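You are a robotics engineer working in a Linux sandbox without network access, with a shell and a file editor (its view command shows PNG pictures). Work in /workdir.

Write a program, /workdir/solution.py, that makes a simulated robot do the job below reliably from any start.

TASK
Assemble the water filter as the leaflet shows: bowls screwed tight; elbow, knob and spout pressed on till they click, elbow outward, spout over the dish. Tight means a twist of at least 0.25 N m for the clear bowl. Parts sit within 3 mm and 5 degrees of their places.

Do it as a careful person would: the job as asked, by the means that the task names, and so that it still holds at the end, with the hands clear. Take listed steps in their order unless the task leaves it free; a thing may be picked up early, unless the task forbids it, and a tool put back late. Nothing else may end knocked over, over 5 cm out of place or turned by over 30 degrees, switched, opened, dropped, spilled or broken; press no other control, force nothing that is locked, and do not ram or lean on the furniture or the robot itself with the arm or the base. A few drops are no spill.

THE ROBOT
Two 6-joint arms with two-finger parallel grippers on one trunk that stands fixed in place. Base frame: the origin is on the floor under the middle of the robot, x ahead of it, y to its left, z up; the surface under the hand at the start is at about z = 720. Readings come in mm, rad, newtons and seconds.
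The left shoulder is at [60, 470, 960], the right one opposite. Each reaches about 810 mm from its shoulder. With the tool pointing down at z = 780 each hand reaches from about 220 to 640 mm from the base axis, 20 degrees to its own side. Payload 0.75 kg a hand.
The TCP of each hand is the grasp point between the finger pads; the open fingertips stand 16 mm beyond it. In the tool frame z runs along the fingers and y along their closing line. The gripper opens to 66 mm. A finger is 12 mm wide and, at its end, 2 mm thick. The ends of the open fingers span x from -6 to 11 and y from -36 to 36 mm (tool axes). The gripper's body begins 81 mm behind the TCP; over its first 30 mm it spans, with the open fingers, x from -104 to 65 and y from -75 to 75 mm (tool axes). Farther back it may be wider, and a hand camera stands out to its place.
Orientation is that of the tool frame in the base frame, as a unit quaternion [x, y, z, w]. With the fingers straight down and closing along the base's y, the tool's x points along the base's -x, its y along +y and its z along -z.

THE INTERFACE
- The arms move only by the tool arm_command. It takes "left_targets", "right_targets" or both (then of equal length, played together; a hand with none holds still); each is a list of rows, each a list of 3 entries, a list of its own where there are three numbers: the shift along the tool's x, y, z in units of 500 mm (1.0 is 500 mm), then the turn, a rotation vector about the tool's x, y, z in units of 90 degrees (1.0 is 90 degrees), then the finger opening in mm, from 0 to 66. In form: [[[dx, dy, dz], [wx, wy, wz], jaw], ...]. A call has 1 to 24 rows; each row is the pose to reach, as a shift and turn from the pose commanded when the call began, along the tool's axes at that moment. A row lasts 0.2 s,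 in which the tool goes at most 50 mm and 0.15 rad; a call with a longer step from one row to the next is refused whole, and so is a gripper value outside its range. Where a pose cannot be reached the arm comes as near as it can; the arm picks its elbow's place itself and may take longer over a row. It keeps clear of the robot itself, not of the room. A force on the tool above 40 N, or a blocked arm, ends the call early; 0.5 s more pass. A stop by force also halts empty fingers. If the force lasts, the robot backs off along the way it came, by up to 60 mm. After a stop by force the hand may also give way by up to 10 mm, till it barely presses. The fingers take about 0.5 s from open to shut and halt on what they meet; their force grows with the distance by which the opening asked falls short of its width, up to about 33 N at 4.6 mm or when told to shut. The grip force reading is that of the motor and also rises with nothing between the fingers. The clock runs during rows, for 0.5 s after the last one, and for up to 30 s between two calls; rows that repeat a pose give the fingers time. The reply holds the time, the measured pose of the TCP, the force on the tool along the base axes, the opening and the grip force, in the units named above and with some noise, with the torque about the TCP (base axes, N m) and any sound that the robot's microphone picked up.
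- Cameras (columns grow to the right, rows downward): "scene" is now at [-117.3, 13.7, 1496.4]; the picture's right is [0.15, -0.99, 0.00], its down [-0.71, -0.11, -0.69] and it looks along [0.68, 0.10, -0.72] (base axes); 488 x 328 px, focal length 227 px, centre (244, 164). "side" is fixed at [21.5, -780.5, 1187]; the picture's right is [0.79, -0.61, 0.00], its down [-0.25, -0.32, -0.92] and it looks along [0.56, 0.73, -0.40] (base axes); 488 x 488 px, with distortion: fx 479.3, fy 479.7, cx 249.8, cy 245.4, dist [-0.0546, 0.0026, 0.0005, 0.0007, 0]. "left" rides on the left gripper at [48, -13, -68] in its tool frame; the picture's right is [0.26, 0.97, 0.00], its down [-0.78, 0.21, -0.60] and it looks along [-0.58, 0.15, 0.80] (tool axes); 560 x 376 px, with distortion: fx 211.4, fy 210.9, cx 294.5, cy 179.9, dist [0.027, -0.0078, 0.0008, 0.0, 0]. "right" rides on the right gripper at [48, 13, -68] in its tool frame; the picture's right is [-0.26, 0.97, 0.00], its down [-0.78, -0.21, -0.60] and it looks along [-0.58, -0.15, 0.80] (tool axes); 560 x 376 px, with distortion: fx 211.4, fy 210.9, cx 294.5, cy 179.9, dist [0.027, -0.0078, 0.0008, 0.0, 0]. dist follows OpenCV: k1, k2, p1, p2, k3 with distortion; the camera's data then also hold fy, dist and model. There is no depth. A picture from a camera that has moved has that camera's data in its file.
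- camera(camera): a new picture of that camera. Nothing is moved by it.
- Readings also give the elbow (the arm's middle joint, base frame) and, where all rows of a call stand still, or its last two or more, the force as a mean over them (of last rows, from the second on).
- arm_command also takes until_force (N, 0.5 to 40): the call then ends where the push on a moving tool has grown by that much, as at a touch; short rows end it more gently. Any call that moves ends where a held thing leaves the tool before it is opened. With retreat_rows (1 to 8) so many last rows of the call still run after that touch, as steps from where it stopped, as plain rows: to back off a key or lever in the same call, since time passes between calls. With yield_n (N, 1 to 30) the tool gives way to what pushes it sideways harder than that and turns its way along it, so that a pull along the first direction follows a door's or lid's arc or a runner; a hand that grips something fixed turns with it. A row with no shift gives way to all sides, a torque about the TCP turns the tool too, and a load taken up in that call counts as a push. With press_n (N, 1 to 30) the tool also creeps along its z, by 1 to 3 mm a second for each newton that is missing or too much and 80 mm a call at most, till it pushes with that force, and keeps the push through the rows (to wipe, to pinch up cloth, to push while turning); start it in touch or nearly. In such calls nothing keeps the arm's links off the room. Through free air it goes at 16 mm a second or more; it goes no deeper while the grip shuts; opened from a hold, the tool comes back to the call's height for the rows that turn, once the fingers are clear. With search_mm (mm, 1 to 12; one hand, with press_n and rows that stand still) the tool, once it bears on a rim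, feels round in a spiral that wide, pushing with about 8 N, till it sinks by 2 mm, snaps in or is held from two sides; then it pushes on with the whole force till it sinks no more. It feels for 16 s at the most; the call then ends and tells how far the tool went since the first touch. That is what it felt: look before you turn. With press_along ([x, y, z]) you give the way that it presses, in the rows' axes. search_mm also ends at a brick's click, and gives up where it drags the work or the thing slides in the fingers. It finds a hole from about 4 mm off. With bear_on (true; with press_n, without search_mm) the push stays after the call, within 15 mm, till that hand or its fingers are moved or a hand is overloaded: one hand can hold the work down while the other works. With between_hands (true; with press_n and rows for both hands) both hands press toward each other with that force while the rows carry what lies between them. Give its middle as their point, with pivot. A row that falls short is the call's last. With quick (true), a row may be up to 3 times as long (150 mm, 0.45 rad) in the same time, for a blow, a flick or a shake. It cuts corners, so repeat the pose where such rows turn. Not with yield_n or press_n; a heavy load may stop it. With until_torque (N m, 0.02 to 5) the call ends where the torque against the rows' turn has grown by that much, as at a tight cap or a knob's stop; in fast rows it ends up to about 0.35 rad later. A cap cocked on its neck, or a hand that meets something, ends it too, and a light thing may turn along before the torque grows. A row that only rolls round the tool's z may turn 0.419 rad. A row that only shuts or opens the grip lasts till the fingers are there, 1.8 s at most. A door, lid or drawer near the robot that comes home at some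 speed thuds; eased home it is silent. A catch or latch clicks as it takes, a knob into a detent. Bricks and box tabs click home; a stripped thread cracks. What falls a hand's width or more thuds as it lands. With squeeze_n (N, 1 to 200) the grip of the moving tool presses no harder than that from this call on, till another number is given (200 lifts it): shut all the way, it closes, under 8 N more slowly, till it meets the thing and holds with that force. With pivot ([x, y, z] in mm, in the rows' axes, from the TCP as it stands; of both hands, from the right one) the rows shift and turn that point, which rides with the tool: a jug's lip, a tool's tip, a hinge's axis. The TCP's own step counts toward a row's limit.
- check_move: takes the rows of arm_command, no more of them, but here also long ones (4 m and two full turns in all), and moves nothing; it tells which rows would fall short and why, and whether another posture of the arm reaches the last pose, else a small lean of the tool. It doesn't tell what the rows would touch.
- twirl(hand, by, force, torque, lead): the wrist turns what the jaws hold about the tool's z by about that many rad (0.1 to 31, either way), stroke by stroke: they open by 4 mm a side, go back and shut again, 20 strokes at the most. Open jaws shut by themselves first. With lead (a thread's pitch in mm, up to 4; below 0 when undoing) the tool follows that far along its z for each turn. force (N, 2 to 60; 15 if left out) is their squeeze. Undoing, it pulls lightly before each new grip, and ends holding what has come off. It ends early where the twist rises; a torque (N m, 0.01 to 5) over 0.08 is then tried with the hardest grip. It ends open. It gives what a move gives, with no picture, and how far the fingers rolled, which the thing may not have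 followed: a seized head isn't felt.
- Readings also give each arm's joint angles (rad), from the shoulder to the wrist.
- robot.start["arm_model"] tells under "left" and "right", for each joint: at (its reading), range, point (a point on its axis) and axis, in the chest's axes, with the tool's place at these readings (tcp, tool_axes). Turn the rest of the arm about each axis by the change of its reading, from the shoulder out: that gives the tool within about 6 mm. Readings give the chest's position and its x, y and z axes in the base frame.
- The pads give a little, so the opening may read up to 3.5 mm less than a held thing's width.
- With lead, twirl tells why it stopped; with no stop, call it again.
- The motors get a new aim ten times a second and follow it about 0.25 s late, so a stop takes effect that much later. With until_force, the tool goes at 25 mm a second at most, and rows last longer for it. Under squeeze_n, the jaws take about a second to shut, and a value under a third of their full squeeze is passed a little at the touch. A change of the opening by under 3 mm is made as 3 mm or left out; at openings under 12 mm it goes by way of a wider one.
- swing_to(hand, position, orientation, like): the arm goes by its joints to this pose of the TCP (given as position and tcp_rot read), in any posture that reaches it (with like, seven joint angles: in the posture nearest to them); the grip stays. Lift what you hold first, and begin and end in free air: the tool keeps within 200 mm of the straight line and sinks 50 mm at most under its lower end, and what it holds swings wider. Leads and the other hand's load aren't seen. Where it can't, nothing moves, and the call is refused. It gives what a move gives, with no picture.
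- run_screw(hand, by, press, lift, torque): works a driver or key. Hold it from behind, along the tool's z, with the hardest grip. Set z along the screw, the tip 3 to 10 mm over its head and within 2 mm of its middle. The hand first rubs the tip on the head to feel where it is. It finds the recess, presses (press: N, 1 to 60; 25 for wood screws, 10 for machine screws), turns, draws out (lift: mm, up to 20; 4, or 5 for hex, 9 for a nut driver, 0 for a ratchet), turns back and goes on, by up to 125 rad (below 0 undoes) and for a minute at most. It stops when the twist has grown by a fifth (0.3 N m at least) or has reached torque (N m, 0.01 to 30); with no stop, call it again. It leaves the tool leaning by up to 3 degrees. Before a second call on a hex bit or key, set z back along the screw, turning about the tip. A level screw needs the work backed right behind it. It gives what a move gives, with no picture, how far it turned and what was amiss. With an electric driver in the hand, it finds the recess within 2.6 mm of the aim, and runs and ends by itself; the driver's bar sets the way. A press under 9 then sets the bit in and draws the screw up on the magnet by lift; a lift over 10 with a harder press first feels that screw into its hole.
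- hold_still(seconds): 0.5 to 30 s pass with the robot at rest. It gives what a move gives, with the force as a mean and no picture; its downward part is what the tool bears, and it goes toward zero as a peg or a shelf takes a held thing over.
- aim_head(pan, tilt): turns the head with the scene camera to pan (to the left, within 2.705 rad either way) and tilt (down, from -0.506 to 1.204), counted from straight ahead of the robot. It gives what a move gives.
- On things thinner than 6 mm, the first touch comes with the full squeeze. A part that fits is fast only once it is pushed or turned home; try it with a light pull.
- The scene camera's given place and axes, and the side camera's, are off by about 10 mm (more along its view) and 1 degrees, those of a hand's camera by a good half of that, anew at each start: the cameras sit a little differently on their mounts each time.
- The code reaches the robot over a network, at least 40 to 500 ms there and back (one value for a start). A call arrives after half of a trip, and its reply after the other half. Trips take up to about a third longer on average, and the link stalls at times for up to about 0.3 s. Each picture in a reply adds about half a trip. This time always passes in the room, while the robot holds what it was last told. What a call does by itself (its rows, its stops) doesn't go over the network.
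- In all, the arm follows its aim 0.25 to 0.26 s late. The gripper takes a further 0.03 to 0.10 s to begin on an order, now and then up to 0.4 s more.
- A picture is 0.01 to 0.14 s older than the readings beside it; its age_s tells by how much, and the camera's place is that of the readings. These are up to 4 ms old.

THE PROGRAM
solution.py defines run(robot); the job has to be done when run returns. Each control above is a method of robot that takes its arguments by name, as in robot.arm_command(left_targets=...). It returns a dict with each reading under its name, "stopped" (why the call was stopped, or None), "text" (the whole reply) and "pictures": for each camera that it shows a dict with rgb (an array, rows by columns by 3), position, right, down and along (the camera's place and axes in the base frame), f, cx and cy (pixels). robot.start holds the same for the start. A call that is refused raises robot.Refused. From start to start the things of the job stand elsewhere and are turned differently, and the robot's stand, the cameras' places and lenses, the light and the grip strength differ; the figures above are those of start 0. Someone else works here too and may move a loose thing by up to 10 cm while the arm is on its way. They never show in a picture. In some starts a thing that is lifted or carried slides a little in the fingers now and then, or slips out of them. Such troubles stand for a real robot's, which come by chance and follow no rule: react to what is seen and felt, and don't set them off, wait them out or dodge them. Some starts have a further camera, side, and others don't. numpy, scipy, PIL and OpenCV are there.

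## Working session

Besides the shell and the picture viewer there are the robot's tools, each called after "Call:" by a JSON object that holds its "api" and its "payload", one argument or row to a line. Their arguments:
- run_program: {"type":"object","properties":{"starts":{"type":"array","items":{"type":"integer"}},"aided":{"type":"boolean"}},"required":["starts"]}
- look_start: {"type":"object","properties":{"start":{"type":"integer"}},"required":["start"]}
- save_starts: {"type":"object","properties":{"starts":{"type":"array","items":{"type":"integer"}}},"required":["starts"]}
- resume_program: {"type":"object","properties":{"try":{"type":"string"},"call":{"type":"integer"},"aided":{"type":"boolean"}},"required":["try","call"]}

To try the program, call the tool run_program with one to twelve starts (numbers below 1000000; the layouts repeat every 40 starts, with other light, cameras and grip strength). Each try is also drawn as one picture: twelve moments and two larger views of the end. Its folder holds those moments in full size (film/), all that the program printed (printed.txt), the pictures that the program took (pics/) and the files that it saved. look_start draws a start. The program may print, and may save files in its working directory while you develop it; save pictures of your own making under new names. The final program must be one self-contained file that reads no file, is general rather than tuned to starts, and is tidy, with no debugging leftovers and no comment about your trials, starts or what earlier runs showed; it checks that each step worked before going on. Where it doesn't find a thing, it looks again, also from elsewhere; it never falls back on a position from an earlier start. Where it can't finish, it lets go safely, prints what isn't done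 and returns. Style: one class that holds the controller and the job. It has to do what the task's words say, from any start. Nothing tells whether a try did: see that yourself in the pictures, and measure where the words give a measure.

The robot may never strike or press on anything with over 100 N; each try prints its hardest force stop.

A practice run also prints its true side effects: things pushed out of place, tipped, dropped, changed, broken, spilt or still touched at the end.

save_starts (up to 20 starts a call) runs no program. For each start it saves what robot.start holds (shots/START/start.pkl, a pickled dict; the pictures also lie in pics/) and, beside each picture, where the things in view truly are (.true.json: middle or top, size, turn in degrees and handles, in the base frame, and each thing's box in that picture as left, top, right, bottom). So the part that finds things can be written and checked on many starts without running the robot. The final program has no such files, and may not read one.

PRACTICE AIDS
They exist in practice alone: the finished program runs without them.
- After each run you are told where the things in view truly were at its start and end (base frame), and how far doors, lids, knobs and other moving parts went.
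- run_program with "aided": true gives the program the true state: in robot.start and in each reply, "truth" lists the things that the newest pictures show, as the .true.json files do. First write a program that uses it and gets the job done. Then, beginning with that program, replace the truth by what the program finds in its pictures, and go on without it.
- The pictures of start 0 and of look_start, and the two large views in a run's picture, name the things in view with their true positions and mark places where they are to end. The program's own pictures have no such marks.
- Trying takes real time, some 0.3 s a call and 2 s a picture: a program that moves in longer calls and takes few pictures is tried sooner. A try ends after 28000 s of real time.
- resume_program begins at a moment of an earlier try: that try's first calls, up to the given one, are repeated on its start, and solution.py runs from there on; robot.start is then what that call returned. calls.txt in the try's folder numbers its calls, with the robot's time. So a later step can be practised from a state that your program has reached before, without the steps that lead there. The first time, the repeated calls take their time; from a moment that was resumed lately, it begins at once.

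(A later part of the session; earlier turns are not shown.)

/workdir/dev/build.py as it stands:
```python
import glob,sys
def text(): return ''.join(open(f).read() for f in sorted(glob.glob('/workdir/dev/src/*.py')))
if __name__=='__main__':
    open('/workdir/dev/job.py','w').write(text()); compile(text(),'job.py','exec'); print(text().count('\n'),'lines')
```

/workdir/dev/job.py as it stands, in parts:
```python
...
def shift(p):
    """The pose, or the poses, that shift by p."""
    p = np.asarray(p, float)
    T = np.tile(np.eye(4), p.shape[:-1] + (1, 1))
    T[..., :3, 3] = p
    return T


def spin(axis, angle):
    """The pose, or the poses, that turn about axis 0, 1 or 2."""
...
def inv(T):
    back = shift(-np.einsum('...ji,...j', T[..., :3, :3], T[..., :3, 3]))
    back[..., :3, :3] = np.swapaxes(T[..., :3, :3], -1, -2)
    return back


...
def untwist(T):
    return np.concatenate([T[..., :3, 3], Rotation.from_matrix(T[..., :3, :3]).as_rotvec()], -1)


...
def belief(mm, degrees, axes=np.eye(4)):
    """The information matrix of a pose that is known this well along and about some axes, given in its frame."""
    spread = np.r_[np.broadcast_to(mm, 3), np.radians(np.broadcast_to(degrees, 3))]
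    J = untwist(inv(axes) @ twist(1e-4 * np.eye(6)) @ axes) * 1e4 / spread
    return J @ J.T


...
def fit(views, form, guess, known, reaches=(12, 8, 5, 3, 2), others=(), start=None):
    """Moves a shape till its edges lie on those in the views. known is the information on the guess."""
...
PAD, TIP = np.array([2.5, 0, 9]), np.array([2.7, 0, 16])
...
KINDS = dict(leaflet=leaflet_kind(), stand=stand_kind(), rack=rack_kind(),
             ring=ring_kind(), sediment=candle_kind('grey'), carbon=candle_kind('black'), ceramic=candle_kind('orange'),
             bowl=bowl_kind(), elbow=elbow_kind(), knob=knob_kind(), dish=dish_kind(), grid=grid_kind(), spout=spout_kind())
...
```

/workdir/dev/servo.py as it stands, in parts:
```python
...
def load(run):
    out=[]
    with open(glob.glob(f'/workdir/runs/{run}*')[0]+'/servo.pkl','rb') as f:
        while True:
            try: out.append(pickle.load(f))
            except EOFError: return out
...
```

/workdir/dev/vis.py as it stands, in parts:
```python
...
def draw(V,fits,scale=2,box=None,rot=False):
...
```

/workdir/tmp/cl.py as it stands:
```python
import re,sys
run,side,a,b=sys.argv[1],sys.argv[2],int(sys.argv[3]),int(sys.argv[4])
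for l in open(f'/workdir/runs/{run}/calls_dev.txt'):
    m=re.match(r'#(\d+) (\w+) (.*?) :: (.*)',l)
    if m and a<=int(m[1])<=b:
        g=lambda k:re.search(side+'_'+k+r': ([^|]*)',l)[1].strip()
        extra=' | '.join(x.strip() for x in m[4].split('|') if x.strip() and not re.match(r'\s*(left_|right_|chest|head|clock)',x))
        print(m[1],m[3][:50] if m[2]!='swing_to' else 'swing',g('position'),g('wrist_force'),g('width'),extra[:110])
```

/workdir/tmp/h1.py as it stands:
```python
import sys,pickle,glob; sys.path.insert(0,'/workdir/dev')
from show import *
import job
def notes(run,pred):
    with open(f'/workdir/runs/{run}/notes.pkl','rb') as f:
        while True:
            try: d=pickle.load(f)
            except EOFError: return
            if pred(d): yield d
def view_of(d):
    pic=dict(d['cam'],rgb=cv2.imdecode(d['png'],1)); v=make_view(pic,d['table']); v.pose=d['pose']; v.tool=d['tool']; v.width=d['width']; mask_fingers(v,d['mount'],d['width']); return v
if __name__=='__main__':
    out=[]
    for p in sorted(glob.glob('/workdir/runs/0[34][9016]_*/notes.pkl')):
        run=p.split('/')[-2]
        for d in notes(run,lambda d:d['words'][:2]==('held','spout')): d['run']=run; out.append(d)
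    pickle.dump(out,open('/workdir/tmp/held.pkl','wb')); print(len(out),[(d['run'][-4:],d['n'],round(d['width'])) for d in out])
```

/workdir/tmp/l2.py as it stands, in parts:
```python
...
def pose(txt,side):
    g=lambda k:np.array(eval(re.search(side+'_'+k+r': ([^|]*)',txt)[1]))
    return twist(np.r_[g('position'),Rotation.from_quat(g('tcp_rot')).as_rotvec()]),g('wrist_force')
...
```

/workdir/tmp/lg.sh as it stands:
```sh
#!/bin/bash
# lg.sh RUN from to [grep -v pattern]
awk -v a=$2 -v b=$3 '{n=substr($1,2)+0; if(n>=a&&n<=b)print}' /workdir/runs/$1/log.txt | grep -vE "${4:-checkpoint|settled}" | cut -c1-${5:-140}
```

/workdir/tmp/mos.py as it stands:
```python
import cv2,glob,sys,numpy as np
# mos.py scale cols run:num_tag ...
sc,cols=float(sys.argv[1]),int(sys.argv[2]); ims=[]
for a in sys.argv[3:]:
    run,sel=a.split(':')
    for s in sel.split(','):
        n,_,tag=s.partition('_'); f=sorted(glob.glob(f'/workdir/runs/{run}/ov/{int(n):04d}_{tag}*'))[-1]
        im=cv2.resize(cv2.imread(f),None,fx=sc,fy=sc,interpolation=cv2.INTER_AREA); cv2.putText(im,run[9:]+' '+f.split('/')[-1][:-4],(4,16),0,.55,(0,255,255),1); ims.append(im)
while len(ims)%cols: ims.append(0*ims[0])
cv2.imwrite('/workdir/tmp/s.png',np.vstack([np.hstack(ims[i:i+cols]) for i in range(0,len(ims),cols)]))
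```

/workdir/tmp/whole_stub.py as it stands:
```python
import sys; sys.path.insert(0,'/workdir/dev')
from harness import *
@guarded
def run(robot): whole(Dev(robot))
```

```bash
cd /workdir && cat > tmp/h2.py <<'EOF'
from h1 import *
D=pickle.load(open('/workdir/tmp/held.pkl','rb'))
print([(d['run'][-4:],d['n'],round(float(d['width'])),round(d['words'][2],2),d['words'][3]) for d in D])
EOF
cd tmp; python3 h2.py; grep -h "held spout" ../runs/046_*/log.txt ../runs/041_*/log.txt ../runs/039_*/log.txt | awk '$NF ~ /\[(19|20|21)/' | cut -d' ' -f4-11 | head -70 | column -c 200
```

```text
[('t157', 733, 21, np.float64(0.63), 26), ('t157', 735, 21, np.float64(0.66), 27), ('t157', 757, 20, np.float64(0.84), 54), ('t157', 760, 20, np.float64(0.7), 44), ('t157', 790, 8, np.float64(0.57), 63), ('1009', 909, 21, np.float64(0.48), 23), ('1009', 941, 21, np.float64(0.46), 23), ('1009', 944, 21, np.float64(0.38), 19), ('1009', 971, 8, np.float64(0.58), 64)]bash: column: command not found
```

```bash
cd /workdir && cat > tmp/h2.py <<'EOF'
from h1 import *
D=[d for d in pickle.load(open('/workdir/tmp/held.pkl','rb')) if d['width']>15]
form=KINDS['spout'].form; ims=[]
for d in D:
    v=view_of(d); guess=d['fit']; pads=inv(inv(v.tool)@guess)@shift(PAD); row=[]
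    R=[]
    for a in range(-30,31,3):
        g=guess@pads@spin(1,np.radians(a))@inv(pads)
        r=fit([v],form,g,belief((2,.4,2),(2,3,1.5),pads),(8,5,3,2)); r.a=np.degrees(untwist(inv(guess@pads)@r.pose@pads)[4]); R.append(r)
        row.append(f'{r.a:.0f}:{r.count}/{len(r.hit)}')
    print(d['run'][-4:],d['n'],' '.join(row))
    b=max(R,key=lambda r:r.count); ims.append(draw(v,[b],1)[::-1,::-1])
while len(ims)%3: ims.append(0*ims[0])
cv2.imwrite('/workdir/tmp/s.png',np.vstack([np.hstack(ims[i:i+3]) for i in range(0,len(ims),3)])[...,::-1])
EOF
cd tmp; python3 h2.py
```

```text
t157 733 -29:22/45 -26:25/44 -22:26/40 -19:33/52 -17:24/50 -13:16/40 -9:22/37 -6:22/39 -5:23/39 -1:25/39 0:25/41 2:27/41 4:27/42 6:28/42 9:28/42 13:25/43 15:21/42 18:20/44 24:10/41 27:6/41 30:11/45
t157 735 -29:23/42 -26:22/43 -23:22/44 -19:31/51 -16:29/51 -12:25/42 -10:28/40 -7:29/40 -6:30/40 -4:28/40 -2:28/40 2:24/40 5:30/40 7:28/41 10:27/42 13:19/43 16:16/43 19:18/43 22:17/45 25:15/47 30:8/48
t157 757 -29:22/51 -26:21/51 -23:23/52 -20:24/52 -17:23/52 -14:27/54 -8:49/72 -5:49/61 -3:52/62 -2:54/63 -0:52/63 1:55/65 3:53/66 6:48/66 10:44/68 13:50/73 15:59/78 23:56/104 25:36/100 28:39/100 31:39/101
t157 760 -30:25/51 -27:18/51 -24:21/50 -21:19/52 -18:21/53 -15:23/53 -12:31/62 -8:39/66 -4:38/58 -2:38/60 1:44/62 3:48/65 5:44/65 7:46/68 11:52/77 14:52/80 19:34/93 20:40/95 25:46/101 28:45/102 30:52/103
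1009 909 -30:9/42 -27:9/44 -24:11/44 -21:8/44 -17:10/43 -16:11/44 -10:15/46 -8:22/44 -6:24/43 -3:22/44 1:28/54 2:26/55 2:26/54 8:17/55 12:13/54 15:21/53 18:22/49 21:9/49 25:15/45 27:12/44 31:15/45
1009 941 -30:10/41 -27:7/43 -24:6/43 -21:8/44 -15:12/39 -11:17/40 -9:19/42 -8:19/44 -6:22/45 -1:24/48 0:22/50 1:22/50 3:24/51 8:18/56 10:18/56 15:12/55 18:12/54 21:20/49 23:16/47 27:6/51 31:11/45
1009 944 -30:10/43 -27:10/43 -24:9/43 -21:13/45 -18:12/44 -15:18/44 -13:20/44 -10:16/44 -6:15/49 -3:15/49 -0:19/50 1:20/50 8:18/58 7:17/56 13:13/55 16:20/56 19:20/53 21:21/49 23:16/49 27:11/43 30:10/42
```

View /workdir/tmp/s.png

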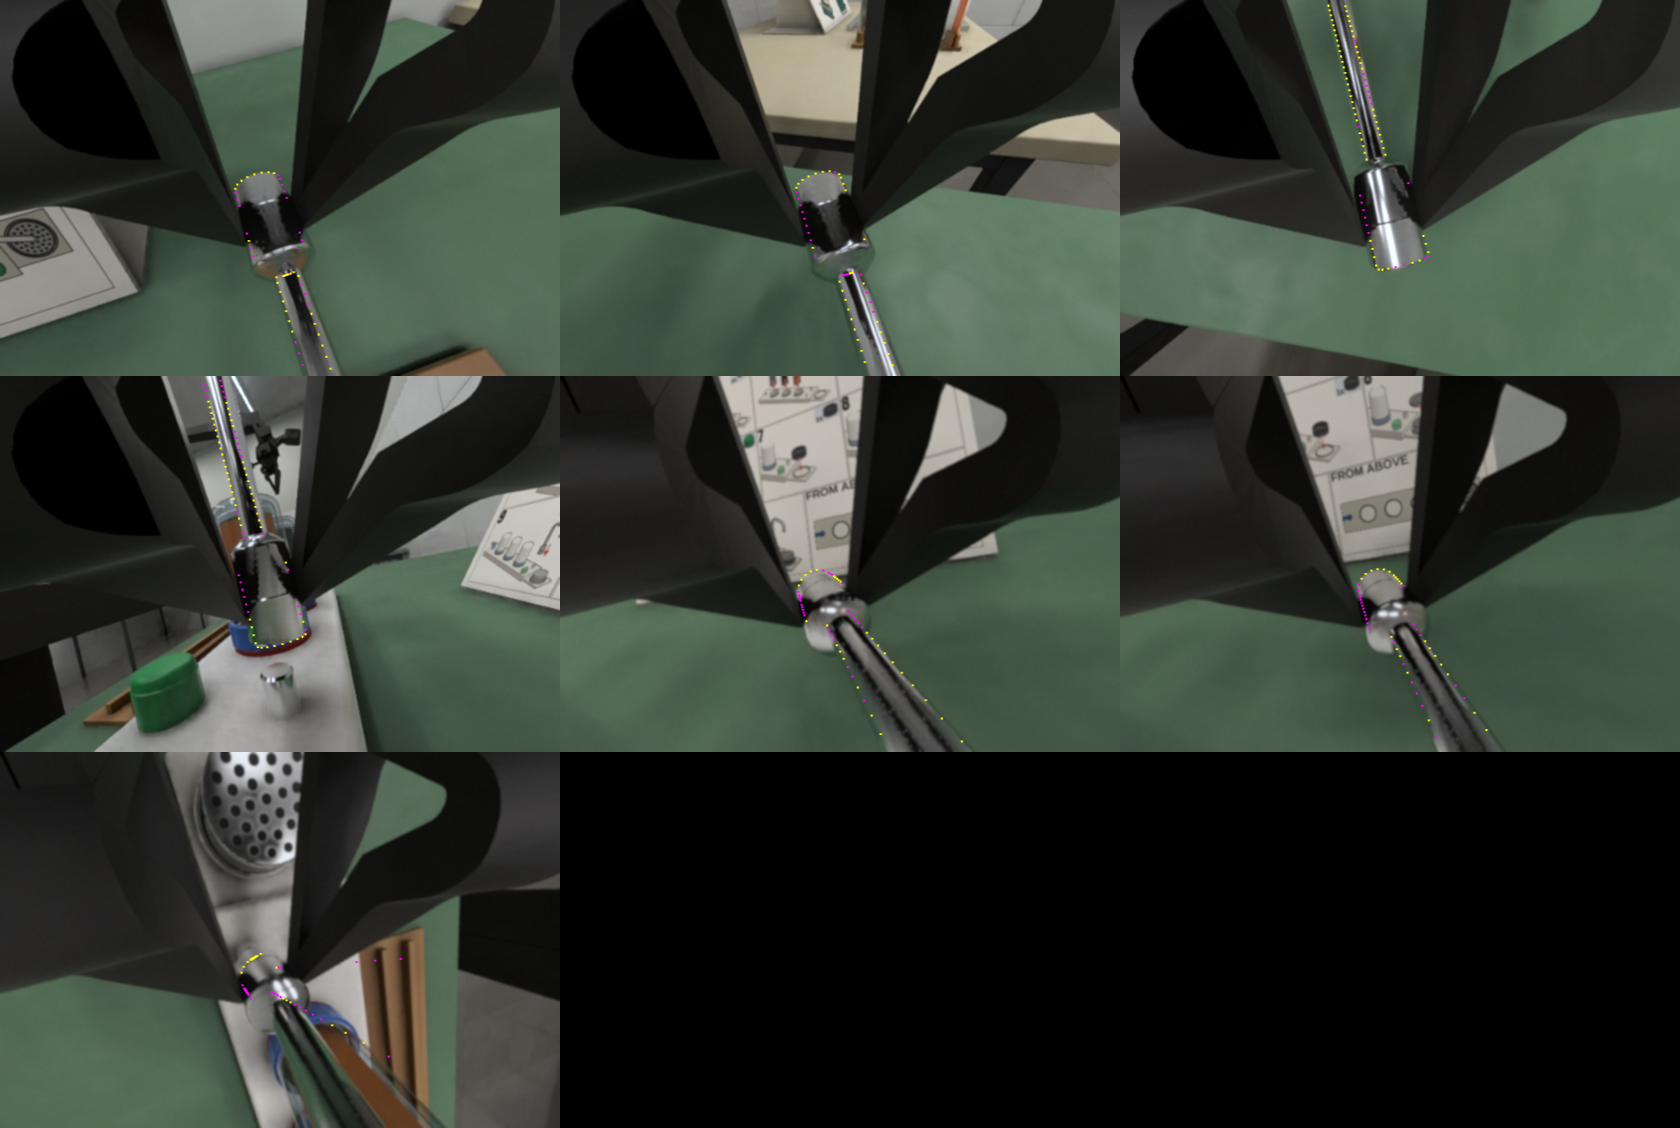

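```bash
cd /workdir; cat runs/0{39,41,46}_*/log.txt | grep trouble | cut -d' ' -f3- | sort | uniq -c | sort -rn; cp tmp/whole_stub.py solution.py; python3 dev/build.py; rm -rf runs/047_*/pics runs/047_*/film
```

```text
      6 the elbow is nowhere to be seen
      6 the elbow is not where it was
      6 the bowl is not where it was
      6 no hand can bring the ring to its seat
      5 the base is not where it was
      5 no hand can bring the ceramic to its seat
      4 there is no free way for the arm
      4 the load has slipped out of the fingers
      3 forced drop of ring
      2 the knob is not where it was
      2 the dish is not where it was
      2 the arm cannot go there
      2 stopped in row 5 (left hand): the held thing left the tool; the commanded pose is now the measured one
      2 forced drop of grid
      2 forced drop of elbow
      1 the spout is not where it was
      1 the spout does not go into its seat
      1 the knob does not go into its seat
      1 the ceramic does not go into its seat
      1 the bowl does not go into its seat
      1 stopped in row 6 (left hand): the held thing left the tool; the commanded pose is now the measured one
      1 stopped in row 6 (left hand): the arm was blocked (hand on something outside); the commanded pose is now the measured one
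      1 stopped in row 1 (right hand): the held thing left the tool; the commanded pose is now the measured one
      1 forced drop of spout
      1 forced drop of sediment
      1 forced drop of knob
      1 forced drop of dish
      1 forced drop of ceramic
      1 forced drop of carbon
1927 lines
```

Call:
{"api": "run_program", "payload": {
  "starts": [221,227,228,229,230,231,232,233,234,238],
  "aided": true
}}

```text
start 221: the program ran to its end; ended at 1330 s after 826 calls; force stops 0; side effects: none; picture: runs/048_start221/film.png
truly, at the start (base frame, mm): red seal ring middle [367.0, 167.0, 734.0], turned -93.0 degrees; sediment candle middle [369.0, 369.0, 767.0], turned -67.0 degrees; red seal ring middle [364.0, 90.0, 734.0], turned -90.0 degrees; carbon candle middle [387.0, 465.0, 767.0], turned 50.0 degrees; red seal ring middle [364.0, 3.0, 734.0], turned -90.0 degrees; ceramic candle middle [580.0, 123.0, 767.0], turned 138.0 degrees; drip dish middle [677.0, -222.0, 732.0], turned -171.0 degrees; drip grid middle [446.0, -242.0, 727.0], turned -136.0 degrees; clear bowl middle [651.0, 415.0, 748.0], turned -158.0 degrees; clear bowl middle [347.0, 253.0, 748.0], turned -167.0 degrees; clear bowl middle [473.0, 342.0, 748.0], turned 134.0 degrees; blue inlet elbow middle [581.0, -118.0, 729.0], turned 129.0 degrees; green knob middle [579.0, -45.0, 730.0], turned 64.0 degrees; chrome spout middle [334.0, -261.0, 726.0], turned 65.0 degrees; filter base middle [475.0, 52.0, 746.0], turned -90.0 degrees
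truly, at the end (base frame, mm): red seal ring middle [462.0, 105.0, 750.0], turned -50.0 degrees; sediment candle middle [463.0, 191.0, 795.0], turned -97.0 degrees; red seal ring middle [464.0, 192.0, 750.0], turned -143.0 degrees; carbon candle middle [462.0, 104.0, 795.0], turned -11.0 degrees; red seal ring middle [460.0, 17.0, 750.0], turned -134.0 degrees; ceramic candle middle [460.0, 17.0, 795.0], turned -132.0 degrees; drip dish middle [457.0, -126.0, 743.0], turned -56.0 degrees; drip grid middle [456.0, -126.0, 756.0], turned -106.0 degrees; clear bowl middle [463.0, 192.0, 801.0], turned -170.0 degrees; clear bowl middle [460.0, 18.0, 801.0], turned -171.0 degrees; clear bowl middle [461.0, 105.0, 801.0], turned 174.0 degrees; blue inlet elbow middle [464.0, 265.0, 765.0], turned -91.0 degrees; green knob middle [430.0, -55.0, 759.0], turned 129.0 degrees; chrome spout middle [470.0, -89.0, 827.0], turned -94.0 degrees
calls 822 real 1803s cpu 57s sim 1319.8 mem 294

start 227: the program ran to its end; ended at 1453 s after 790 calls; force stops 0; side effects: none; picture: runs/048_start227/film.png
truly, at the start (base frame, mm): red seal ring middle [268.0, 121.0, 734.0], turned -90.0 degrees; sediment candle middle [381.0, 492.0, 767.0], turned -74.0 degrees; red seal ring middle [264.0, 40.0, 734.0], turned -90.0 degrees; carbon candle middle [291.0, 436.0, 767.0], turned -91.0 degrees; red seal ring middle [263.0, -53.0, 734.0], turned -88.0 degrees; ceramic candle middle [424.0, 274.0, 767.0], turned 120.0 degrees; drip dish middle [410.0, -272.0, 732.0], turned -114.0 degrees; drip grid middle [563.0, -307.0, 727.0], turned 84.0 degrees; clear bowl middle [262.0, 301.0, 748.0], turned 131.0 degrees; clear bowl middle [424.0, 364.0, 748.0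], turned 17.0 degrees; clear bowl middle [634.0, 301.0, 748.0], turned 57.0 degrees; blue inlet elbow middle [343.0, -275.0, 729.0], turned 93.0 degrees; green knob middle [496.0, -120.0, 730.0], turned 170.0 degrees; chrome spout middle [428.0, -424.0, 733.0], turned 164.0 degrees; filter base middle [375.0, 2.0, 746.0], turned -90.0 degrees; leaflet middle [666.0, -22.0, 853.0], turned -79.0 degrees
truly, at the end (base frame, mm): red seal ring middle [366.0, 141.0, 750.0], turned -151.0 degrees; sediment candle middle [366.0, 142.0, 795.0], turned -113.0 degrees; red seal ring middle [367.0, 55.0, 750.0], turned -130.0 degrees; carbon candle middle [367.0, 54.0, 795.0], turned -96.0 degrees; red seal ring middle [369.0, -33.0, 750.0], turned -30.0 degrees; ceramic candle middle [369.0, -33.0, 795.0], turned -133.0 degrees; drip dish middle [372.0, -177.0, 743.0], turned -83.0 degrees; drip grid middle [372.0, -177.0, 756.0], turned 145.0 degrees; clear bowl middle [369.0, -33.0, 801.0], turned 153.0 degrees; clear bowl middle [366.0, 141.0, 801.0], turned 57.0 degrees; clear bowl middle [367.0, 54.0, 801.0], turned -149.0 degrees; blue inlet elbow middle [364.0, 215.0, 765.0], turned -89.0 degrees; green knob middle [342.0, -106.0, 759.0], turned -157.0 degrees; chrome spout middle [385.0, -139.0, 827.0], turned -89.0 degrees
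Mishap: the load has slipped out of the fingers.
calls 786 real 1940s cpu 69s sim 1441.7 mem 293

start 228: the program ran to its end; ended at 1865 s after 941 calls; force stops 0; side effects: none; picture: runs/048_start228/film.png
truly, at the start (base frame, mm): red seal ring middle [312.0, -16.0, 734.0], turned -91.0 degrees; sediment candle middle [283.0, 173.0, 767.0], turned -134.0 degrees; red seal ring middle [315.0, -103.0, 734.0], turned -86.0 degrees; carbon candle middle [528.0, 279.0, 767.0], turned 132.0 degrees; red seal ring middle [314.0, -197.0, 734.0], turned -90.0 degrees; ceramic candle middle [524.0, 78.0, 767.0], turned 117.0 degrees; drip dish middle [536.0, -195.0, 732.0], turned 117.0 degrees; drip grid middle [308.0, -508.0, 727.0], turned -97.0 degrees; clear bowl middle [388.0, 162.0, 748.0], turned -33.0 degrees; clear bowl middle [532.0, 182.0, 748.0], turned 83.0 degrees; clear bowl middle [406.0, 309.0, 748.0], turned -14.0 degrees; blue inlet elbow middle [428.0, -580.0, 729.0], turned 58.0 degrees; green knob middle [516.0, -342.0, 730.0], turned -68.0 degrees; chrome spout middle [650.0, -478.0, 730.0], turned 168.0 degrees; filter base middle [425.0, -148.0, 746.0], turned -90.0 degrees; leaflet middle [722.0, -103.0, 853.0], turned -84.0 degrees
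truly, at the end (base frame, mm): red seal ring middle [415.0, -16.0, 750.0], turned -155.0 degrees; sediment candle middle [415.0, -17.0, 795.0], turned 0.0 degrees; red seal ring middle [411.0, -190.0, 750.0], turned 120.0 degrees; carbon candle middle [413.0, -104.0, 795.0], turned 162.0 degrees; red seal ring middle [414.0, -105.0, 750.0], turned 149.0 degrees; ceramic candle middle [412.0, -191.0, 795.0], turned -47.0 degrees; drip dish middle [408.0, -336.0, 743.0], turned 123.0 degrees; drip grid middle [407.0, -337.0, 756.0], turned -57.0 degrees; clear bowl middle [412.0, -191.0, 801.0], turned -47.0 degrees; clear bowl middle [415.0, -17.0, 801.0], turned 174.0 degrees; clear bowl middle [413.0, -104.0, 801.0], turned 144.0 degrees; blue inlet elbow middle [417.0, 56.0, 765.0], turned -92.0 degrees; green knob middle [382.0, -263.0, 759.0], turned -47.0 degrees; chrome spout middle [424.0, -298.0, 827.0], turned -91.0 degrees
calls 937 real 2307s cpu 74s sim 1853.0 mem 294

start 229: the program ran to its end; ended at 890 s after 528 calls; force stops 0; side effects: none; picture: runs/048_start229/film.png
truly, at the start (base frame, mm): red seal ring middle [363.0, 82.0, 734.0], turned -93.0 degrees; sediment candle middle [566.0, 317.0, 767.0], turned -5.0 degrees; red seal ring middle [361.0, -7.0, 734.0], turned -88.0 degrees; carbon candle middle [336.0, 201.0, 767.0], turned 105.0 degrees; red seal ring middle [361.0, -100.0, 734.0], turned -90.0 degrees; ceramic candle middle [599.0, 31.0, 767.0], turned 113.0 degrees; drip dish middle [590.0, -88.0, 732.0], turned -159.0 degrees; drip grid middle [487.0, -390.0, 727.0], turned 163.0 degrees; clear bowl middle [688.0, 265.0, 748.0], turned -178.0 degrees; clear bowl middle [476.0, 287.0, 748.0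], turned -71.0 degrees; clear bowl middle [589.0, 181.0, 769.0], turned -73.0 degrees; blue inlet elbow middle [577.0, -228.0, 729.0], turned 68.0 degrees; green knob middle [292.0, -215.0, 730.0], turned 10.0 degrees; chrome spout middle [643.0, -436.0, 733.0], turned -115.0 degrees; filter base middle [475.0, -48.0, 746.0], turned -90.0 degrees
truly, at the end (base frame, mm): red seal ring middle [474.0, 84.0, 750.0], turned -116.0 degrees; sediment candle middle [566.0, 317.0, 767.0], turned -5.0 degrees; red seal ring middle [477.0, 10.0, 764.0], turned -54.0 degrees; carbon candle middle [336.0, 201.0, 767.0], turned 105.0 degrees; red seal ring middle [488.0, -5.0, 761.0], turned -44.0 degrees; ceramic candle middle [599.0, 31.0, 767.0], turned 113.0 degrees; drip dish middle [590.0, -88.0, 732.0], turned -159.0 degrees; drip grid middle [487.0, -390.0, 727.0], turned 163.0 degrees; clear bowl middle [688.0, 265.0, 748.0], turned -178.0 degrees; clear bowl middle [476.0, 287.0, 748.0], turned -71.0 degrees; clear bowl middle [589.0, 181.0, 769.0], turned -73.0 degrees; blue inlet elbow middle [577.0, -228.0, 729.0], turned 68.0 degrees; green knob middle [292.0, -215.0, 730.0], turned 10.0 degrees; chrome spout middle [643.0, -436.0, 733.0], turned -115.0 degrees
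Mishap: the fingers missed the ring.
Mishap: the ring is not where it was.
Mishap: the ring is not where it was.
Mishap: the fingers missed the ring.
Mishap: the arm cannot go there.
Mishap: the fingers missed the ring.
Mishap: the fingers missed the ring.
GAVE UP the fingers missed the ring
calls 523 real 761s cpu 44s sim 880.7 mem 293

start 230: the program ran to its end; ended at 2293 s after 1076 calls; force stops 0; side effects: none; picture: runs/048_start230/film.png
truly, at the start (base frame, mm): red seal ring middle [368.0, 123.0, 734.0], turned -90.0 degrees; sediment candle middle [600.0, 345.0, 767.0], turned 47.0 degrees; red seal ring middle [365.0, 29.0, 734.0], turned -88.0 degrees; carbon candle middle [570.0, 497.0, 767.0], turned 67.0 degrees; red seal ring middle [364.0, -47.0, 734.0], turned -90.0 degrees; ceramic candle middle [577.0, 24.0, 767.0], turned 11.0 degrees; drip dish middle [347.0, -347.0, 732.0], turned 90.0 degrees; drip grid middle [445.0, -319.0, 727.0], turned 140.0 degrees; clear bowl middle [337.0, 293.0, 748.0], turned 89.0 degrees; clear bowl middle [495.0, 384.0, 748.0], turned 172.0 degrees; clear bowl middle [358.0, 407.0, 748.0], turned 12.0 degrees; blue inlet elbow middle [602.0, -426.0, 729.0], turned -17.0 degrees; green knob middle [388.0, -174.0, 730.0], turned -140.0 degrees; chrome spout middle [517.0, -409.0, 735.0], turned -67.0 degrees; filter base middle [475.0, 2.0, 746.0], turned -90.0 degrees; leaflet middle [754.0, 5.0, 853.0], turned -79.0 degrees
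truly, at the end (base frame, mm): red seal ring middle [462.0, 49.0, 750.0], turned -47.0 degrees; sediment candle middle [462.0, 136.0, 795.0], turned 37.0 degrees; red seal ring middle [462.0, 135.0, 750.0], turned 98.0 degrees; carbon candle middle [462.0, 49.0, 795.0], turned 66.0 degrees; red seal ring middle [463.0, -39.0, 750.0], turned -27.0 degrees; ceramic candle middle [462.0, -39.0, 795.0], turned 55.0 degrees; drip dish middle [462.0, -182.0, 743.0], turned 114.0 degrees; drip grid middle [462.0, -181.0, 756.0], turned 169.0 degrees; clear bowl middle [462.0, 49.0, 801.0], turned 175.0 degrees; clear bowl middle [462.0, 136.0, 801.0], turned 86.0 degrees; clear bowl middle [462.0, -38.0, 801.0], turned 145.0 degrees; blue inlet elbow middle [462.0, 209.0, 765.0], turned -90.0 degrees; green knob middle [434.0, -111.0, 759.0], turned -91.0 degrees; chrome spout middle [457.0, -55.0, 767.0], turned 164.0 degrees
Mishap: no hand can bring the spout to its seat.
Mishap: the fingers missed the spout.
Mishap: no hand can bring the spout to its seat.
Mishap: there is no free way for the arm.
Mishap: the fingers missed the spout.
Mishap: no hand can bring the spout to its seat.
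GAVE UP no hand can bring the spout to its seat
calls 1072 real 2767s cpu 100s sim 2274.8 mem 293

start 231: the program ran to its end; ended at 1354 s after 790 calls; force stops 0; side effects: none; picture: runs/048_start231/film.png
truly, at the start (base frame, mm): red seal ring middle [314.0, 127.0, 734.0], turned -90.0 degrees; sediment candle middle [364.0, 289.0, 767.0], turned 97.0 degrees; red seal ring middle [314.0, 40.0, 734.0], turned -90.0 degrees; carbon candle middle [294.0, 370.0, 767.0], turned 137.0 degrees; red seal ring middle [314.0, -47.0, 734.0], turned -90.0 degrees; ceramic candle middle [322.0, 201.0, 767.0], turned 154.0 degrees; drip dish middle [658.0, -354.0, 732.0], turned 74.0 degrees; drip grid middle [321.0, -297.0, 727.0], turned -94.0 degrees; clear bowl middle [627.0, 292.0, 748.0], turned 137.0 degrees; clear bowl middle [379.0, 411.0, 748.0], turned -106.0 degrees; clear bowl middle [559.0, 410.0, 748.0], turned -14.0 degrees; blue inlet elbow middle [557.0, -234.0, 733.0], turned -40.0 degrees; green knob middle [301.0, -139.0, 730.0], turned 24.0 degrees; chrome spout middle [465.0, -376.0, 734.0], turned 31.0 degrees; filter base middle [425.0, 2.0, 746.0], turned -90.0 degrees; leaflet middle [705.0, -62.0, 853.0], turned -84.0 degrees
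truly, at the end (base frame, mm): red seal ring middle [414.0, 54.0, 750.0], turned -131.0 degrees; sediment candle middle [411.0, 141.0, 795.0], turned 80.0 degrees; red seal ring middle [411.0, 142.0, 750.0], turned 150.0 degrees; carbon candle middle [414.0, 54.0, 795.0], turned 18.0 degrees; red seal ring middle [416.0, -32.0, 750.0], turned -61.0 degrees; ceramic candle middle [416.0, -33.0, 795.0], turned -33.0 degrees; drip dish middle [420.0, -177.0, 743.0], turned 162.0 degrees; drip grid middle [420.0, -178.0, 756.0], turned -82.0 degrees; clear bowl middle [411.0, 141.0, 801.0], turned 56.0 degrees; clear bowl middle [414.0, 54.0, 801.0], turned -168.0 degrees; clear bowl middle [416.0, -33.0, 801.0], turned 169.0 degrees; blue inlet elbow middle [410.0, 214.0, 765.0], turned -91.0 degrees; green knob middle [390.0, -107.0, 759.0], turned 47.0 degrees; chrome spout middle [433.0, -139.0, 827.0], turned -88.0 degrees
calls 785 real 1811s cpu 59s sim 1341.0 mem 294

start 232: the program ran to its end; ended at 1425 s after 851 calls; force stops 0; side effects: none; picture: runs/048_start232/film.png
truly, at the start (base frame, mm): red seal ring middle [364.0, 177.0, 734.0], turned -90.0 degrees; sediment candle middle [587.0, 318.0, 767.0], turned 156.0 degrees; red seal ring middle [369.0, 102.0, 734.0], turned -90.0 degrees; carbon candle middle [512.0, 468.0, 767.0], turned 33.0 degrees; red seal ring middle [363.0, 19.0, 734.0], turned -89.0 degrees; ceramic candle middle [366.0, 270.0, 767.0], turned -80.0 degrees; drip dish middle [339.0, -271.0, 732.0], turned 162.0 degrees; drip grid middle [667.0, -269.0, 727.0], turned 134.0 degrees; clear bowl middle [384.0, 471.0, 748.0], turned 14.0 degrees; clear bowl middle [423.0, 359.0, 748.0], turned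 4.0 degrees; clear bowl middle [619.0, 437.0, 748.0], turned 138.0 degrees; blue inlet elbow middle [401.0, -385.0, 729.0], turned 134.0 degrees; green knob middle [515.0, -383.0, 730.0], turned 43.0 degrees; chrome spout middle [539.0, -211.0, 730.0], turned -76.0 degrees; filter base middle [475.0, 52.0, 746.0], turned -90.0 degrees
truly, at the end (base frame, mm): red seal ring middle [468.0, 18.0, 750.0], turned 81.0 degrees; sediment candle middle [466.0, 192.0, 795.0], turned -150.0 degrees; red seal ring middle [466.0, 193.0, 750.0], turned -38.0 degrees; carbon candle middle [467.0, 105.0, 795.0], turned -23.0 degrees; red seal ring middle [467.0, 106.0, 750.0], turned 51.0 degrees; ceramic candle middle [468.0, 19.0, 795.0], turned 79.0 degrees; drip dish middle [468.0, -125.0, 743.0], turned 177.0 degrees; drip grid middle [468.0, -126.0, 756.0], turned 141.0 degrees; clear bowl middle [467.0, 106.0, 801.0], turned -168.0 degrees; clear bowl middle [468.0, 19.0, 801.0], turned 177.0 degrees; clear bowl middle [466.0, 193.0, 801.0], turned -9.0 degrees; blue inlet elbow middle [466.0, 266.0, 765.0], turned -89.0 degrees; green knob middle [440.0, -54.0, 759.0], turned 80.0 degrees; chrome spout middle [481.0, -88.0, 827.0], turned -91.0 degrees
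calls 847 real 2052s cpu 54s sim 1414.4 mem 292

start 233: the program ran to its end; ended at 2713 s after 1510 calls; force stops 0; side effects: none; picture: runs/048_start233/film.png
truly, at the start (base frame, mm): red seal ring middle [364.0, 34.0, 734.0], turned -88.0 degrees; sediment candle middle [357.0, 127.0, 767.0], turned -135.0 degrees; red seal ring middle [362.0, -54.0, 734.0], turned -88.0 degrees; carbon candle middle [388.0, 423.0, 767.0], turned -113.0 degrees; red seal ring middle [364.0, -147.0, 734.0], turned -90.0 degrees; ceramic candle middle [437.0, 265.0, 767.0], turned 70.0 degrees; drip dish middle [636.0, -423.0, 732.0], turned 101.0 degrees; drip grid middle [344.0, -336.0, 727.0], turned 49.0 degrees; clear bowl middle [716.0, 166.0, 748.0], turned -57.0 degrees; clear bowl middle [588.0, 213.0, 748.0], turned 93.0 degrees; clear bowl middle [328.0, 297.0, 748.0], turned -37.0 degrees; blue inlet elbow middle [580.0, -275.0, 729.0], turned -135.0 degrees; green knob middle [586.0, -153.0, 730.0], turned -121.0 degrees; chrome spout middle [448.0, -429.0, 730.0], turned 179.0 degrees; filter base middle [475.0, -98.0, 746.0], turned -90.0 degrees; leaflet middle [725.0, -161.0, 853.0], turned -92.0 degrees
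truly, at the end (base frame, mm): red seal ring middle [471.0, 36.0, 750.0], turned -128.0 degrees; sediment candle middle [471.0, 36.0, 795.0], turned -127.0 degrees; red seal ring middle [472.0, -138.0, 750.0], turned -153.0 degrees; carbon candle middle [472.0, -51.0, 795.0], turned 28.0 degrees; red seal ring middle [472.0, -50.0, 750.0], turned -46.0 degrees; ceramic candle middle [473.0, -137.0, 795.0], turned 174.0 degrees; drip dish middle [475.0, -281.0, 743.0], turned 163.0 degrees; drip grid middle [476.0, -281.0, 756.0], turned 50.0 degrees; clear bowl middle [473.0, -138.0, 801.0], turned 103.0 degrees; clear bowl middle [471.0, 36.0, 801.0], turned -165.0 degrees; clear bowl middle [472.0, -51.0, 801.0], turned 160.0 degrees; blue inlet elbow middle [470.0, 110.0, 765.0], turned -88.0 degrees; green knob middle [446.0, -211.0, 759.0], turned -55.0 degrees; chrome spout middle [470.0, -142.0, 808.0], turned -166.0 degrees
Mishap: the carbon does not go into its seat.
Mishap: the elbow is not where it was.
Mishap: the load has slipped out of the fingers.
Mishap: the spout is not where it was.
Mishap: no hand can bring the spout to its seat.
Mishap: the spout is not where it was.
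Mishap: no hand can bring the spout to its seat.
Mishap: no hand can bring the spout to its seat.
GAVE UP no hand can bring the spout to its seat
calls 1506 real 3045s cpu 188s sim 2690.1 mem 333

start 234: the program ran to its end; ended at 1743 s after 919 calls; force stops 0; side effects: none; picture: runs/048_start234/film.png
truly, at the start (base frame, mm): red seal ring middle [364.0, 27.0, 734.0], turned -90.0 degrees; sediment candle middle [374.0, 280.0, 767.0], turned -176.0 degrees; red seal ring middle [368.0, -51.0, 734.0], turned -91.0 degrees; carbon candle middle [433.0, 347.0, 767.0], turned -20.0 degrees; red seal ring middle [364.0, -147.0, 734.0], turned -90.0 degrees; ceramic candle middle [582.0, 100.0, 767.0], turned 38.0 degrees; drip dish middle [385.0, -461.0, 732.0], turned -135.0 degrees; drip grid middle [481.0, -380.0, 727.0], turned -3.0 degrees; clear bowl middle [475.0, 197.0, 769.0], turned -89.0 degrees; clear bowl middle [360.0, 117.0, 748.0], turned -72.0 degrees; clear bowl middle [548.0, 378.0, 748.0], turned 111.0 degrees; blue inlet elbow middle [682.0, -389.0, 729.0], turned 98.0 degrees; green knob middle [377.0, -334.0, 730.0], turned -55.0 degrees; chrome spout middle [552.0, -522.0, 733.0], turned 168.0 degrees; filter base middle [475.0, -98.0, 746.0], turned -90.0 degrees
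truly, at the end (base frame, mm): red seal ring middle [477.0, -139.0, 750.0], turned 115.0 degrees; sediment candle middle [473.0, 35.0, 795.0], turned -39.0 degrees; red seal ring middle [474.0, 34.0, 750.0], turned -134.0 degrees; carbon candle middle [475.0, -53.0, 795.0], turned 116.0 degrees; red seal ring middle [475.0, -52.0, 750.0], turned -44.0 degrees; ceramic candle middle [477.0, -140.0, 795.0], turned 102.0 degrees; drip dish middle [481.0, -284.0, 743.0], turned -115.0 degrees; drip grid middle [480.0, -285.0, 756.0], turned 23.0 degrees; clear bowl middle [473.0, 35.0, 801.0], turned -47.0 degrees; clear bowl middle [477.0, -139.0, 801.0], turned -93.0 degrees; clear bowl middle [475.0, -52.0, 801.0], turned 164.0 degrees; blue inlet elbow middle [471.0, 108.0, 765.0], turned -89.0 degrees; green knob middle [451.0, -213.0, 759.0], turned -1.0 degrees; chrome spout middle [494.0, -246.0, 827.0], turned -89.0 degrees
The bowl is fast, but does not look quite in its place.
calls 915 real 2323s cpu 56s sim 1730.5 mem 294

start 238: the program ran to its end; ended at 1567 s after 859 calls; force stops 0; side effects: none; picture: runs/048_start238/film.png
truly, at the start (base frame, mm): red seal ring middle [264.0, -23.0, 734.0], turned -90.0 degrees; sediment candle middle [483.0, 138.0, 767.0], turned -115.0 degrees; red seal ring middle [264.0, -110.0, 734.0], turned -90.0 degrees; carbon candle middle [292.0, 176.0, 767.0], turned -80.0 degrees; red seal ring middle [264.0, -197.0, 734.0], turned -90.0 degrees; ceramic candle middle [402.0, 372.0, 767.0], turned -30.0 degrees; drip dish middle [579.0, -494.0, 732.0], turned -135.0 degrees; drip grid middle [265.0, -469.0, 727.0], turned 72.0 degrees; clear bowl middle [222.0, 80.0, 748.0],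 turned 50.0 degrees; clear bowl middle [320.0, 250.0, 769.0], turned -87.0 degrees; clear bowl middle [443.0, 270.0, 748.0], turned -88.0 degrees; blue inlet elbow middle [284.0, -353.0, 729.0], turned 80.0 degrees; green knob middle [458.0, -244.0, 730.0], turned -177.0 degrees; chrome spout middle [485.0, -555.0, 731.0], turned 41.0 degrees; filter base middle [375.0, -148.0, 746.0], turned -90.0 degrees; leaflet middle [670.0, -170.0, 853.0], turned -98.0 degrees
truly, at the end (base frame, mm): red seal ring middle [374.0, -18.0, 750.0], turned -31.0 degrees; sediment candle middle [373.0, -17.0, 795.0], turned -147.0 degrees; red seal ring middle [373.0, -105.0, 750.0], turned -30.0 degrees; carbon candle middle [372.0, -104.0, 795.0], turned 104.0 degrees; red seal ring middle [372.0, -192.0, 750.0], turned -37.0 degrees; ceramic candle middle [372.0, -192.0, 795.0], turned 164.0 degrees; drip dish middle [370.0, -336.0, 743.0], turned -103.0 degrees; drip grid middle [369.0, -336.0, 756.0], turned 111.0 degrees; clear bowl middle [371.0, -191.0, 801.0], turned -69.0 degrees; clear bowl middle [373.0, -17.0, 801.0], turned 14.0 degrees; clear bowl middle [372.0, -104.0, 801.0], turned 160.0 degrees; blue inlet elbow middle [373.0, 56.0, 765.0], turned -91.0 degrees; green knob middle [343.0, -264.0, 759.0], turned -143.0 degrees; chrome spout middle [384.0, -298.0, 827.0], turned -91.0 degrees
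Mishap: the arm cannot go there.
calls 855 real 2121s cpu 72s sim 1555.6 mem 293
```

```bash
cd /workdir; sh tmp/lg.sh 048_start229 120 330 "checkpoint|settled" 130 | uniq | head -90
```

```text
#122 raised [0.65 0.35 21.1] [0.30 -0.10 -2.60]
#125 base 0.91 220 [0.23 0.03 -0.71 -0.32 0.32 0.04]
#125 inspect ring 1.00 25 [0.37 0.69 -0.17 0.05 -0.16 -0.00]
#125 truth base [475.0, -49.0] -90.0 ring[0, 135, 30] y-116 t0
#125 move ring left 1.94 20.54 23.20 4 True
#127 close ring 0.97 90 [0.95 -0.44 -2.00 0.12 0.42 -0.02]
#129 close ring 0.91 70 [-0.20 0.53 0.17 0.17 0.89 0.00]
#133 gripped [2.50] [32.7]
#135 held ring 0.46 26 [0.16 -0.78 -0.64 0.34 -0.82 -0.11] [2.50]
#137 held ring 0.48 26 [0.40 -1.36 0.95 -5.0 -2.24 -0.11] [2.50]
#137 base 0.86 212 [1.20 0.30 -1.41 -0.10 0.32 -0.01]
#145 hook [-2.32 0.04 -5.1 0.04 -11.9 -0.34] [-2.10 2.00 1.50]
#146 hook [-2.80 -0.28 -5.3 -0.13 -11.9 0.66] [-5.1 7.0 0.70]
#147 hook [9.8 -0.02 -2.87 -0.03 -7.5 -0.65] [-3.3 4.8 1.40]
#150 raised [1.33 -0.60 22.5] [-0.30 0.60 -2.70]
#153 base 0.81 229 [-0.04 -0.17 -1.04 -0.16 0.30 0.02]
#153 inspect ring 0.32 14 [0.24 0.18 8.4 -18.2 10.1 118.4]
#160 base 0.87 881 [-0.23 0.30 -0.31 -0.04 0.07 0.19]
#160 inspect ring 0.11 15 [-0.25 0.12 7.8 4.4 16.3 -29.6]
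#171 base 0.84 978 [-0.15 -0.10 0.88 0.14 0.17 -0.04]
#181 found ring 1.07 0.72 [464.7 -3.7 758.0 0.49 0.25 -1.93]
#181 move ring left 3.04 41.67 32.10 4 True
#183 close ring 0.69 61 [-0.42 -0.86 -0.03 -2.07 -0.60 2.02]
#185 close ring 0.59 45 [-0.08 0.39 -0.20 0.18 -0.18 0.04]
#188 gripped [0.00] [25.9]
#188 trouble the fingers missed the ring
#200 base 0.87 788 [0.14 -1.57 0.87 0.12 0.18 0.02]
#210 found ring 1.13 0.85 [463.3 -12.5 758.0 0.36 0.26 -1.83]
#210 move ring right 2.73 40.36 41.47 4 True
#212 close ring 0.94 90 [0.61 1.19 -1.67 0.16 -0.47 0.02]
#214 close ring 0.69 60 [0.01 -0.06 0.38 0.86 -0.59 -0.00]
#217 gripped [3.0] [33.7]
#219 held ring 0.57 41 [0.45 0.13 0.33 0.34 1.07 -0.06] [3.0]
#221 held ring 0.49 36 [-0.44 -0.04 0.04 2.22 0.09 0.03] [3.0]
#221 base 0.69 139 [-0.66 -0.07 -0.24 0.11 0.06 0.18]
#226 hook [-4.7 -0.04 -2.85 -0.10 -11.7 -0.14] [-3.6 -4.2 2.90]
#227 hook [0.08 -1.88 -3.3 0.19 -11.6 0.55] [2.70 5.2 -1.90]
#228 hook [0.50 -1.17 -1.50 0.33 -7.5 0.35] [-0.20 3.2 -0.60]
#231 raised [-0.94 -0.78 17.8] [1.90 3.4 -2.30]
#234 base 0.75 182 [0.03 -0.20 -0.29 -0.02 -0.09 -0.17]
#234 inspect ring 0.46 19 [0.09 0.42 8.1 -4.9 16.6 29.7]
#243 base 0.84 701 [0.15 0.07 -0.08 -0.11 0.05 0.04]
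#243 inspect ring 0.60 84 [0.24 0.07 8.4 17.7 10.4 -118.3]
#245 base 0.74 66 [-0.62 -0.20 -0.92 -0.12 -0.07 -0.27]
#249 wipe [0.29 -0.45 -9.0] [-4.1 5.8 4.8]
#250 wipe [-0.93 -1.74 -9.4] [0.90 -1.20 6.8]
#253 base 0.84 76 [0.36 -0.27 -1.06 -0.05 0.05 0.07]
#253 inspect ring 0.88 29 [-1.35 0.84 8.0 -13.5 13.3 88.8]
#260 base 0.87 748 [0.69 0.40 -0.07 -0.07 0.10 0.22]
#260 inspect ring 0.46 49 [-0.03 0.07 0.42 0.28 0.05 0.00]
#271 base 0.87 879 [-0.25 -0.42 0.49 0.10 -0.13 -0.01]
```

```bash
cd /workdir && sh tmp/lg.sh 048_start229 261 530 "checkpoint|settled" 130 | uniq | grep -v " base " | head -70; sh tmp/lg.sh 048_start229 130 147 "checkpoint" 130 | grep settled; python3 tmp/cl.py 048_start229 left 136 150 | cut -c1-90; python3 tmp/mos.py 0.5 3 048_start229:135_held,137_held,153_inspect,221_held,243_inspect,260_inspect
```

```text
#400 move ring left 4.35 19.73 41.47 4 True
#404 close ring 0.51 44 [1.33 0.91 -0.76 0.46 -3.5 -0.54]
#404 trouble the ring is not where it was
#425 found ring 1.15 0.80 [464.5 -11.6 758.2 0.38 0.28 -1.81]
#425 move ring left 8.17 18.22 41.47 4 True
#429 close ring 0.52 46 [1.64 0.15 -0.65 0.57 -3.7 -0.66]
#429 trouble the ring is not where it was
#450 found ring 1.19 0.79 [464.4 -11.3 758.5 0.38 0.24 -1.69]
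#450 move ring right 7.95 31.06 15.57 4 True
#452 close ring 0.75 66 [0.55 0.29 1.29 -0.08 -0.47 0.01]
#454 close ring 0.68 54 [-0.01 -0.46 -0.73 -0.22 -0.03 -0.03]
#462 gripped [0.00] [22.3]
#462 trouble the fingers missed the ring
#464 trouble the arm cannot go there
#483 found ring 0.97 0.73 [465.4 21.2 760.3 -0.43 0.30 1.83]
#483 move ring left 3.08 13.64 23.20 4 True
#487 close ring 0.79 69 [0.71 -0.22 -0.01 -2.82 1.46 2.88]
#489 close ring 0.77 56 [0.12 0.37 0.56 -1.29 0.91 -0.25]
#494 gripped [0.00] [25.4]
#494 trouble the fingers missed the ring
#516 found ring 0.95 0.71 [469.3 17.8 760.4 -0.29 0.52 1.22]
#516 move ring left 2.92 47.00 23.20 4 True
#518 close ring 0.84 75 [0.01 1.03 2.05 0.80 -1.76 -0.94]
#520 close ring 0.77 58 [-0.21 -0.13 -0.21 -0.09 -0.26 -0.01]
#523 gripped [0.00] [24.0]
#523 trouble the fingers missed the ring
#132 settled 2 [-0.54 -0.17 -1.16 -0.03 0.02 0.12]
#144 settled 5 [0.45 -0.37 1.15 -0.36 0.02 0.03]
136 {'left_targets': 13} [454.6, -27.5, 802.9] [0.8, -1.7, 1.7] 2.5 left joints allow a tu
138 {'left_targets': 1} [457.0, -26.1, 800.5] [-3.7, 5.8, 0.9] 2.5 left joints allow a tur
139 {'left_targets': 5} [466.4, -21.5, 809.4] [3.8, -4.3, -1.7] 2.5 left joints allow a tu
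140 {'left_targets': 1} [465.8, -19.4, 808.9] [4.1, -4.5, -1.3] 2.5 left joints allow a tu
141 {'left_targets': 1} [466.7, -19.9, 809.6] [3.3, -4.0, -1.6] 2.5 left joints allow a tu
142 {'left_targets': 1} [467.5, -20.5, 808.6] [0.7, 0.8, 1.7] 2.5 left joints allow a turn
143 {'left_targets': 1} [465.8, -19.1, 804.4] [-4.0, 4.8, 0.6] 2.5 left joints allow a tur
144 {'left_targets': 1} [466.3, -19.9, 805.1] [-3.3, 2.5, 1.3] 2.5 left joints allow a tur
145 {'left_targets': 5} [467.0, -19.9, 796.3] [-2.1, 2.0, 1.5] 2.5 left joints allow a tur
146 {'left_targets': 4} [467.6, -19.9, 796.1] [-5.1, 7.0, 0.7] 2.5 left joints allow a tur
147 {'left_targets': 6} [456.4, -32.7, 793.1] [-3.3, 4.8, 1.4] 2.3 left joints allow a tur
148 {'left_targets': 2} [456.3, -32.5, 793.2] [1.5, -0.4, -0.8] 2.3 left joints allow a tu
149 {'left_targets': 1} [456.2, -32.4, 793.3] [0.4, 1.3, 0.0] 16.3 left joints allow a tur
150 {'left_targets': 4} [456.8, -33.2, 815.9] [-0.3, 0.6, -2.7] 16.3 left joints allow a t
```

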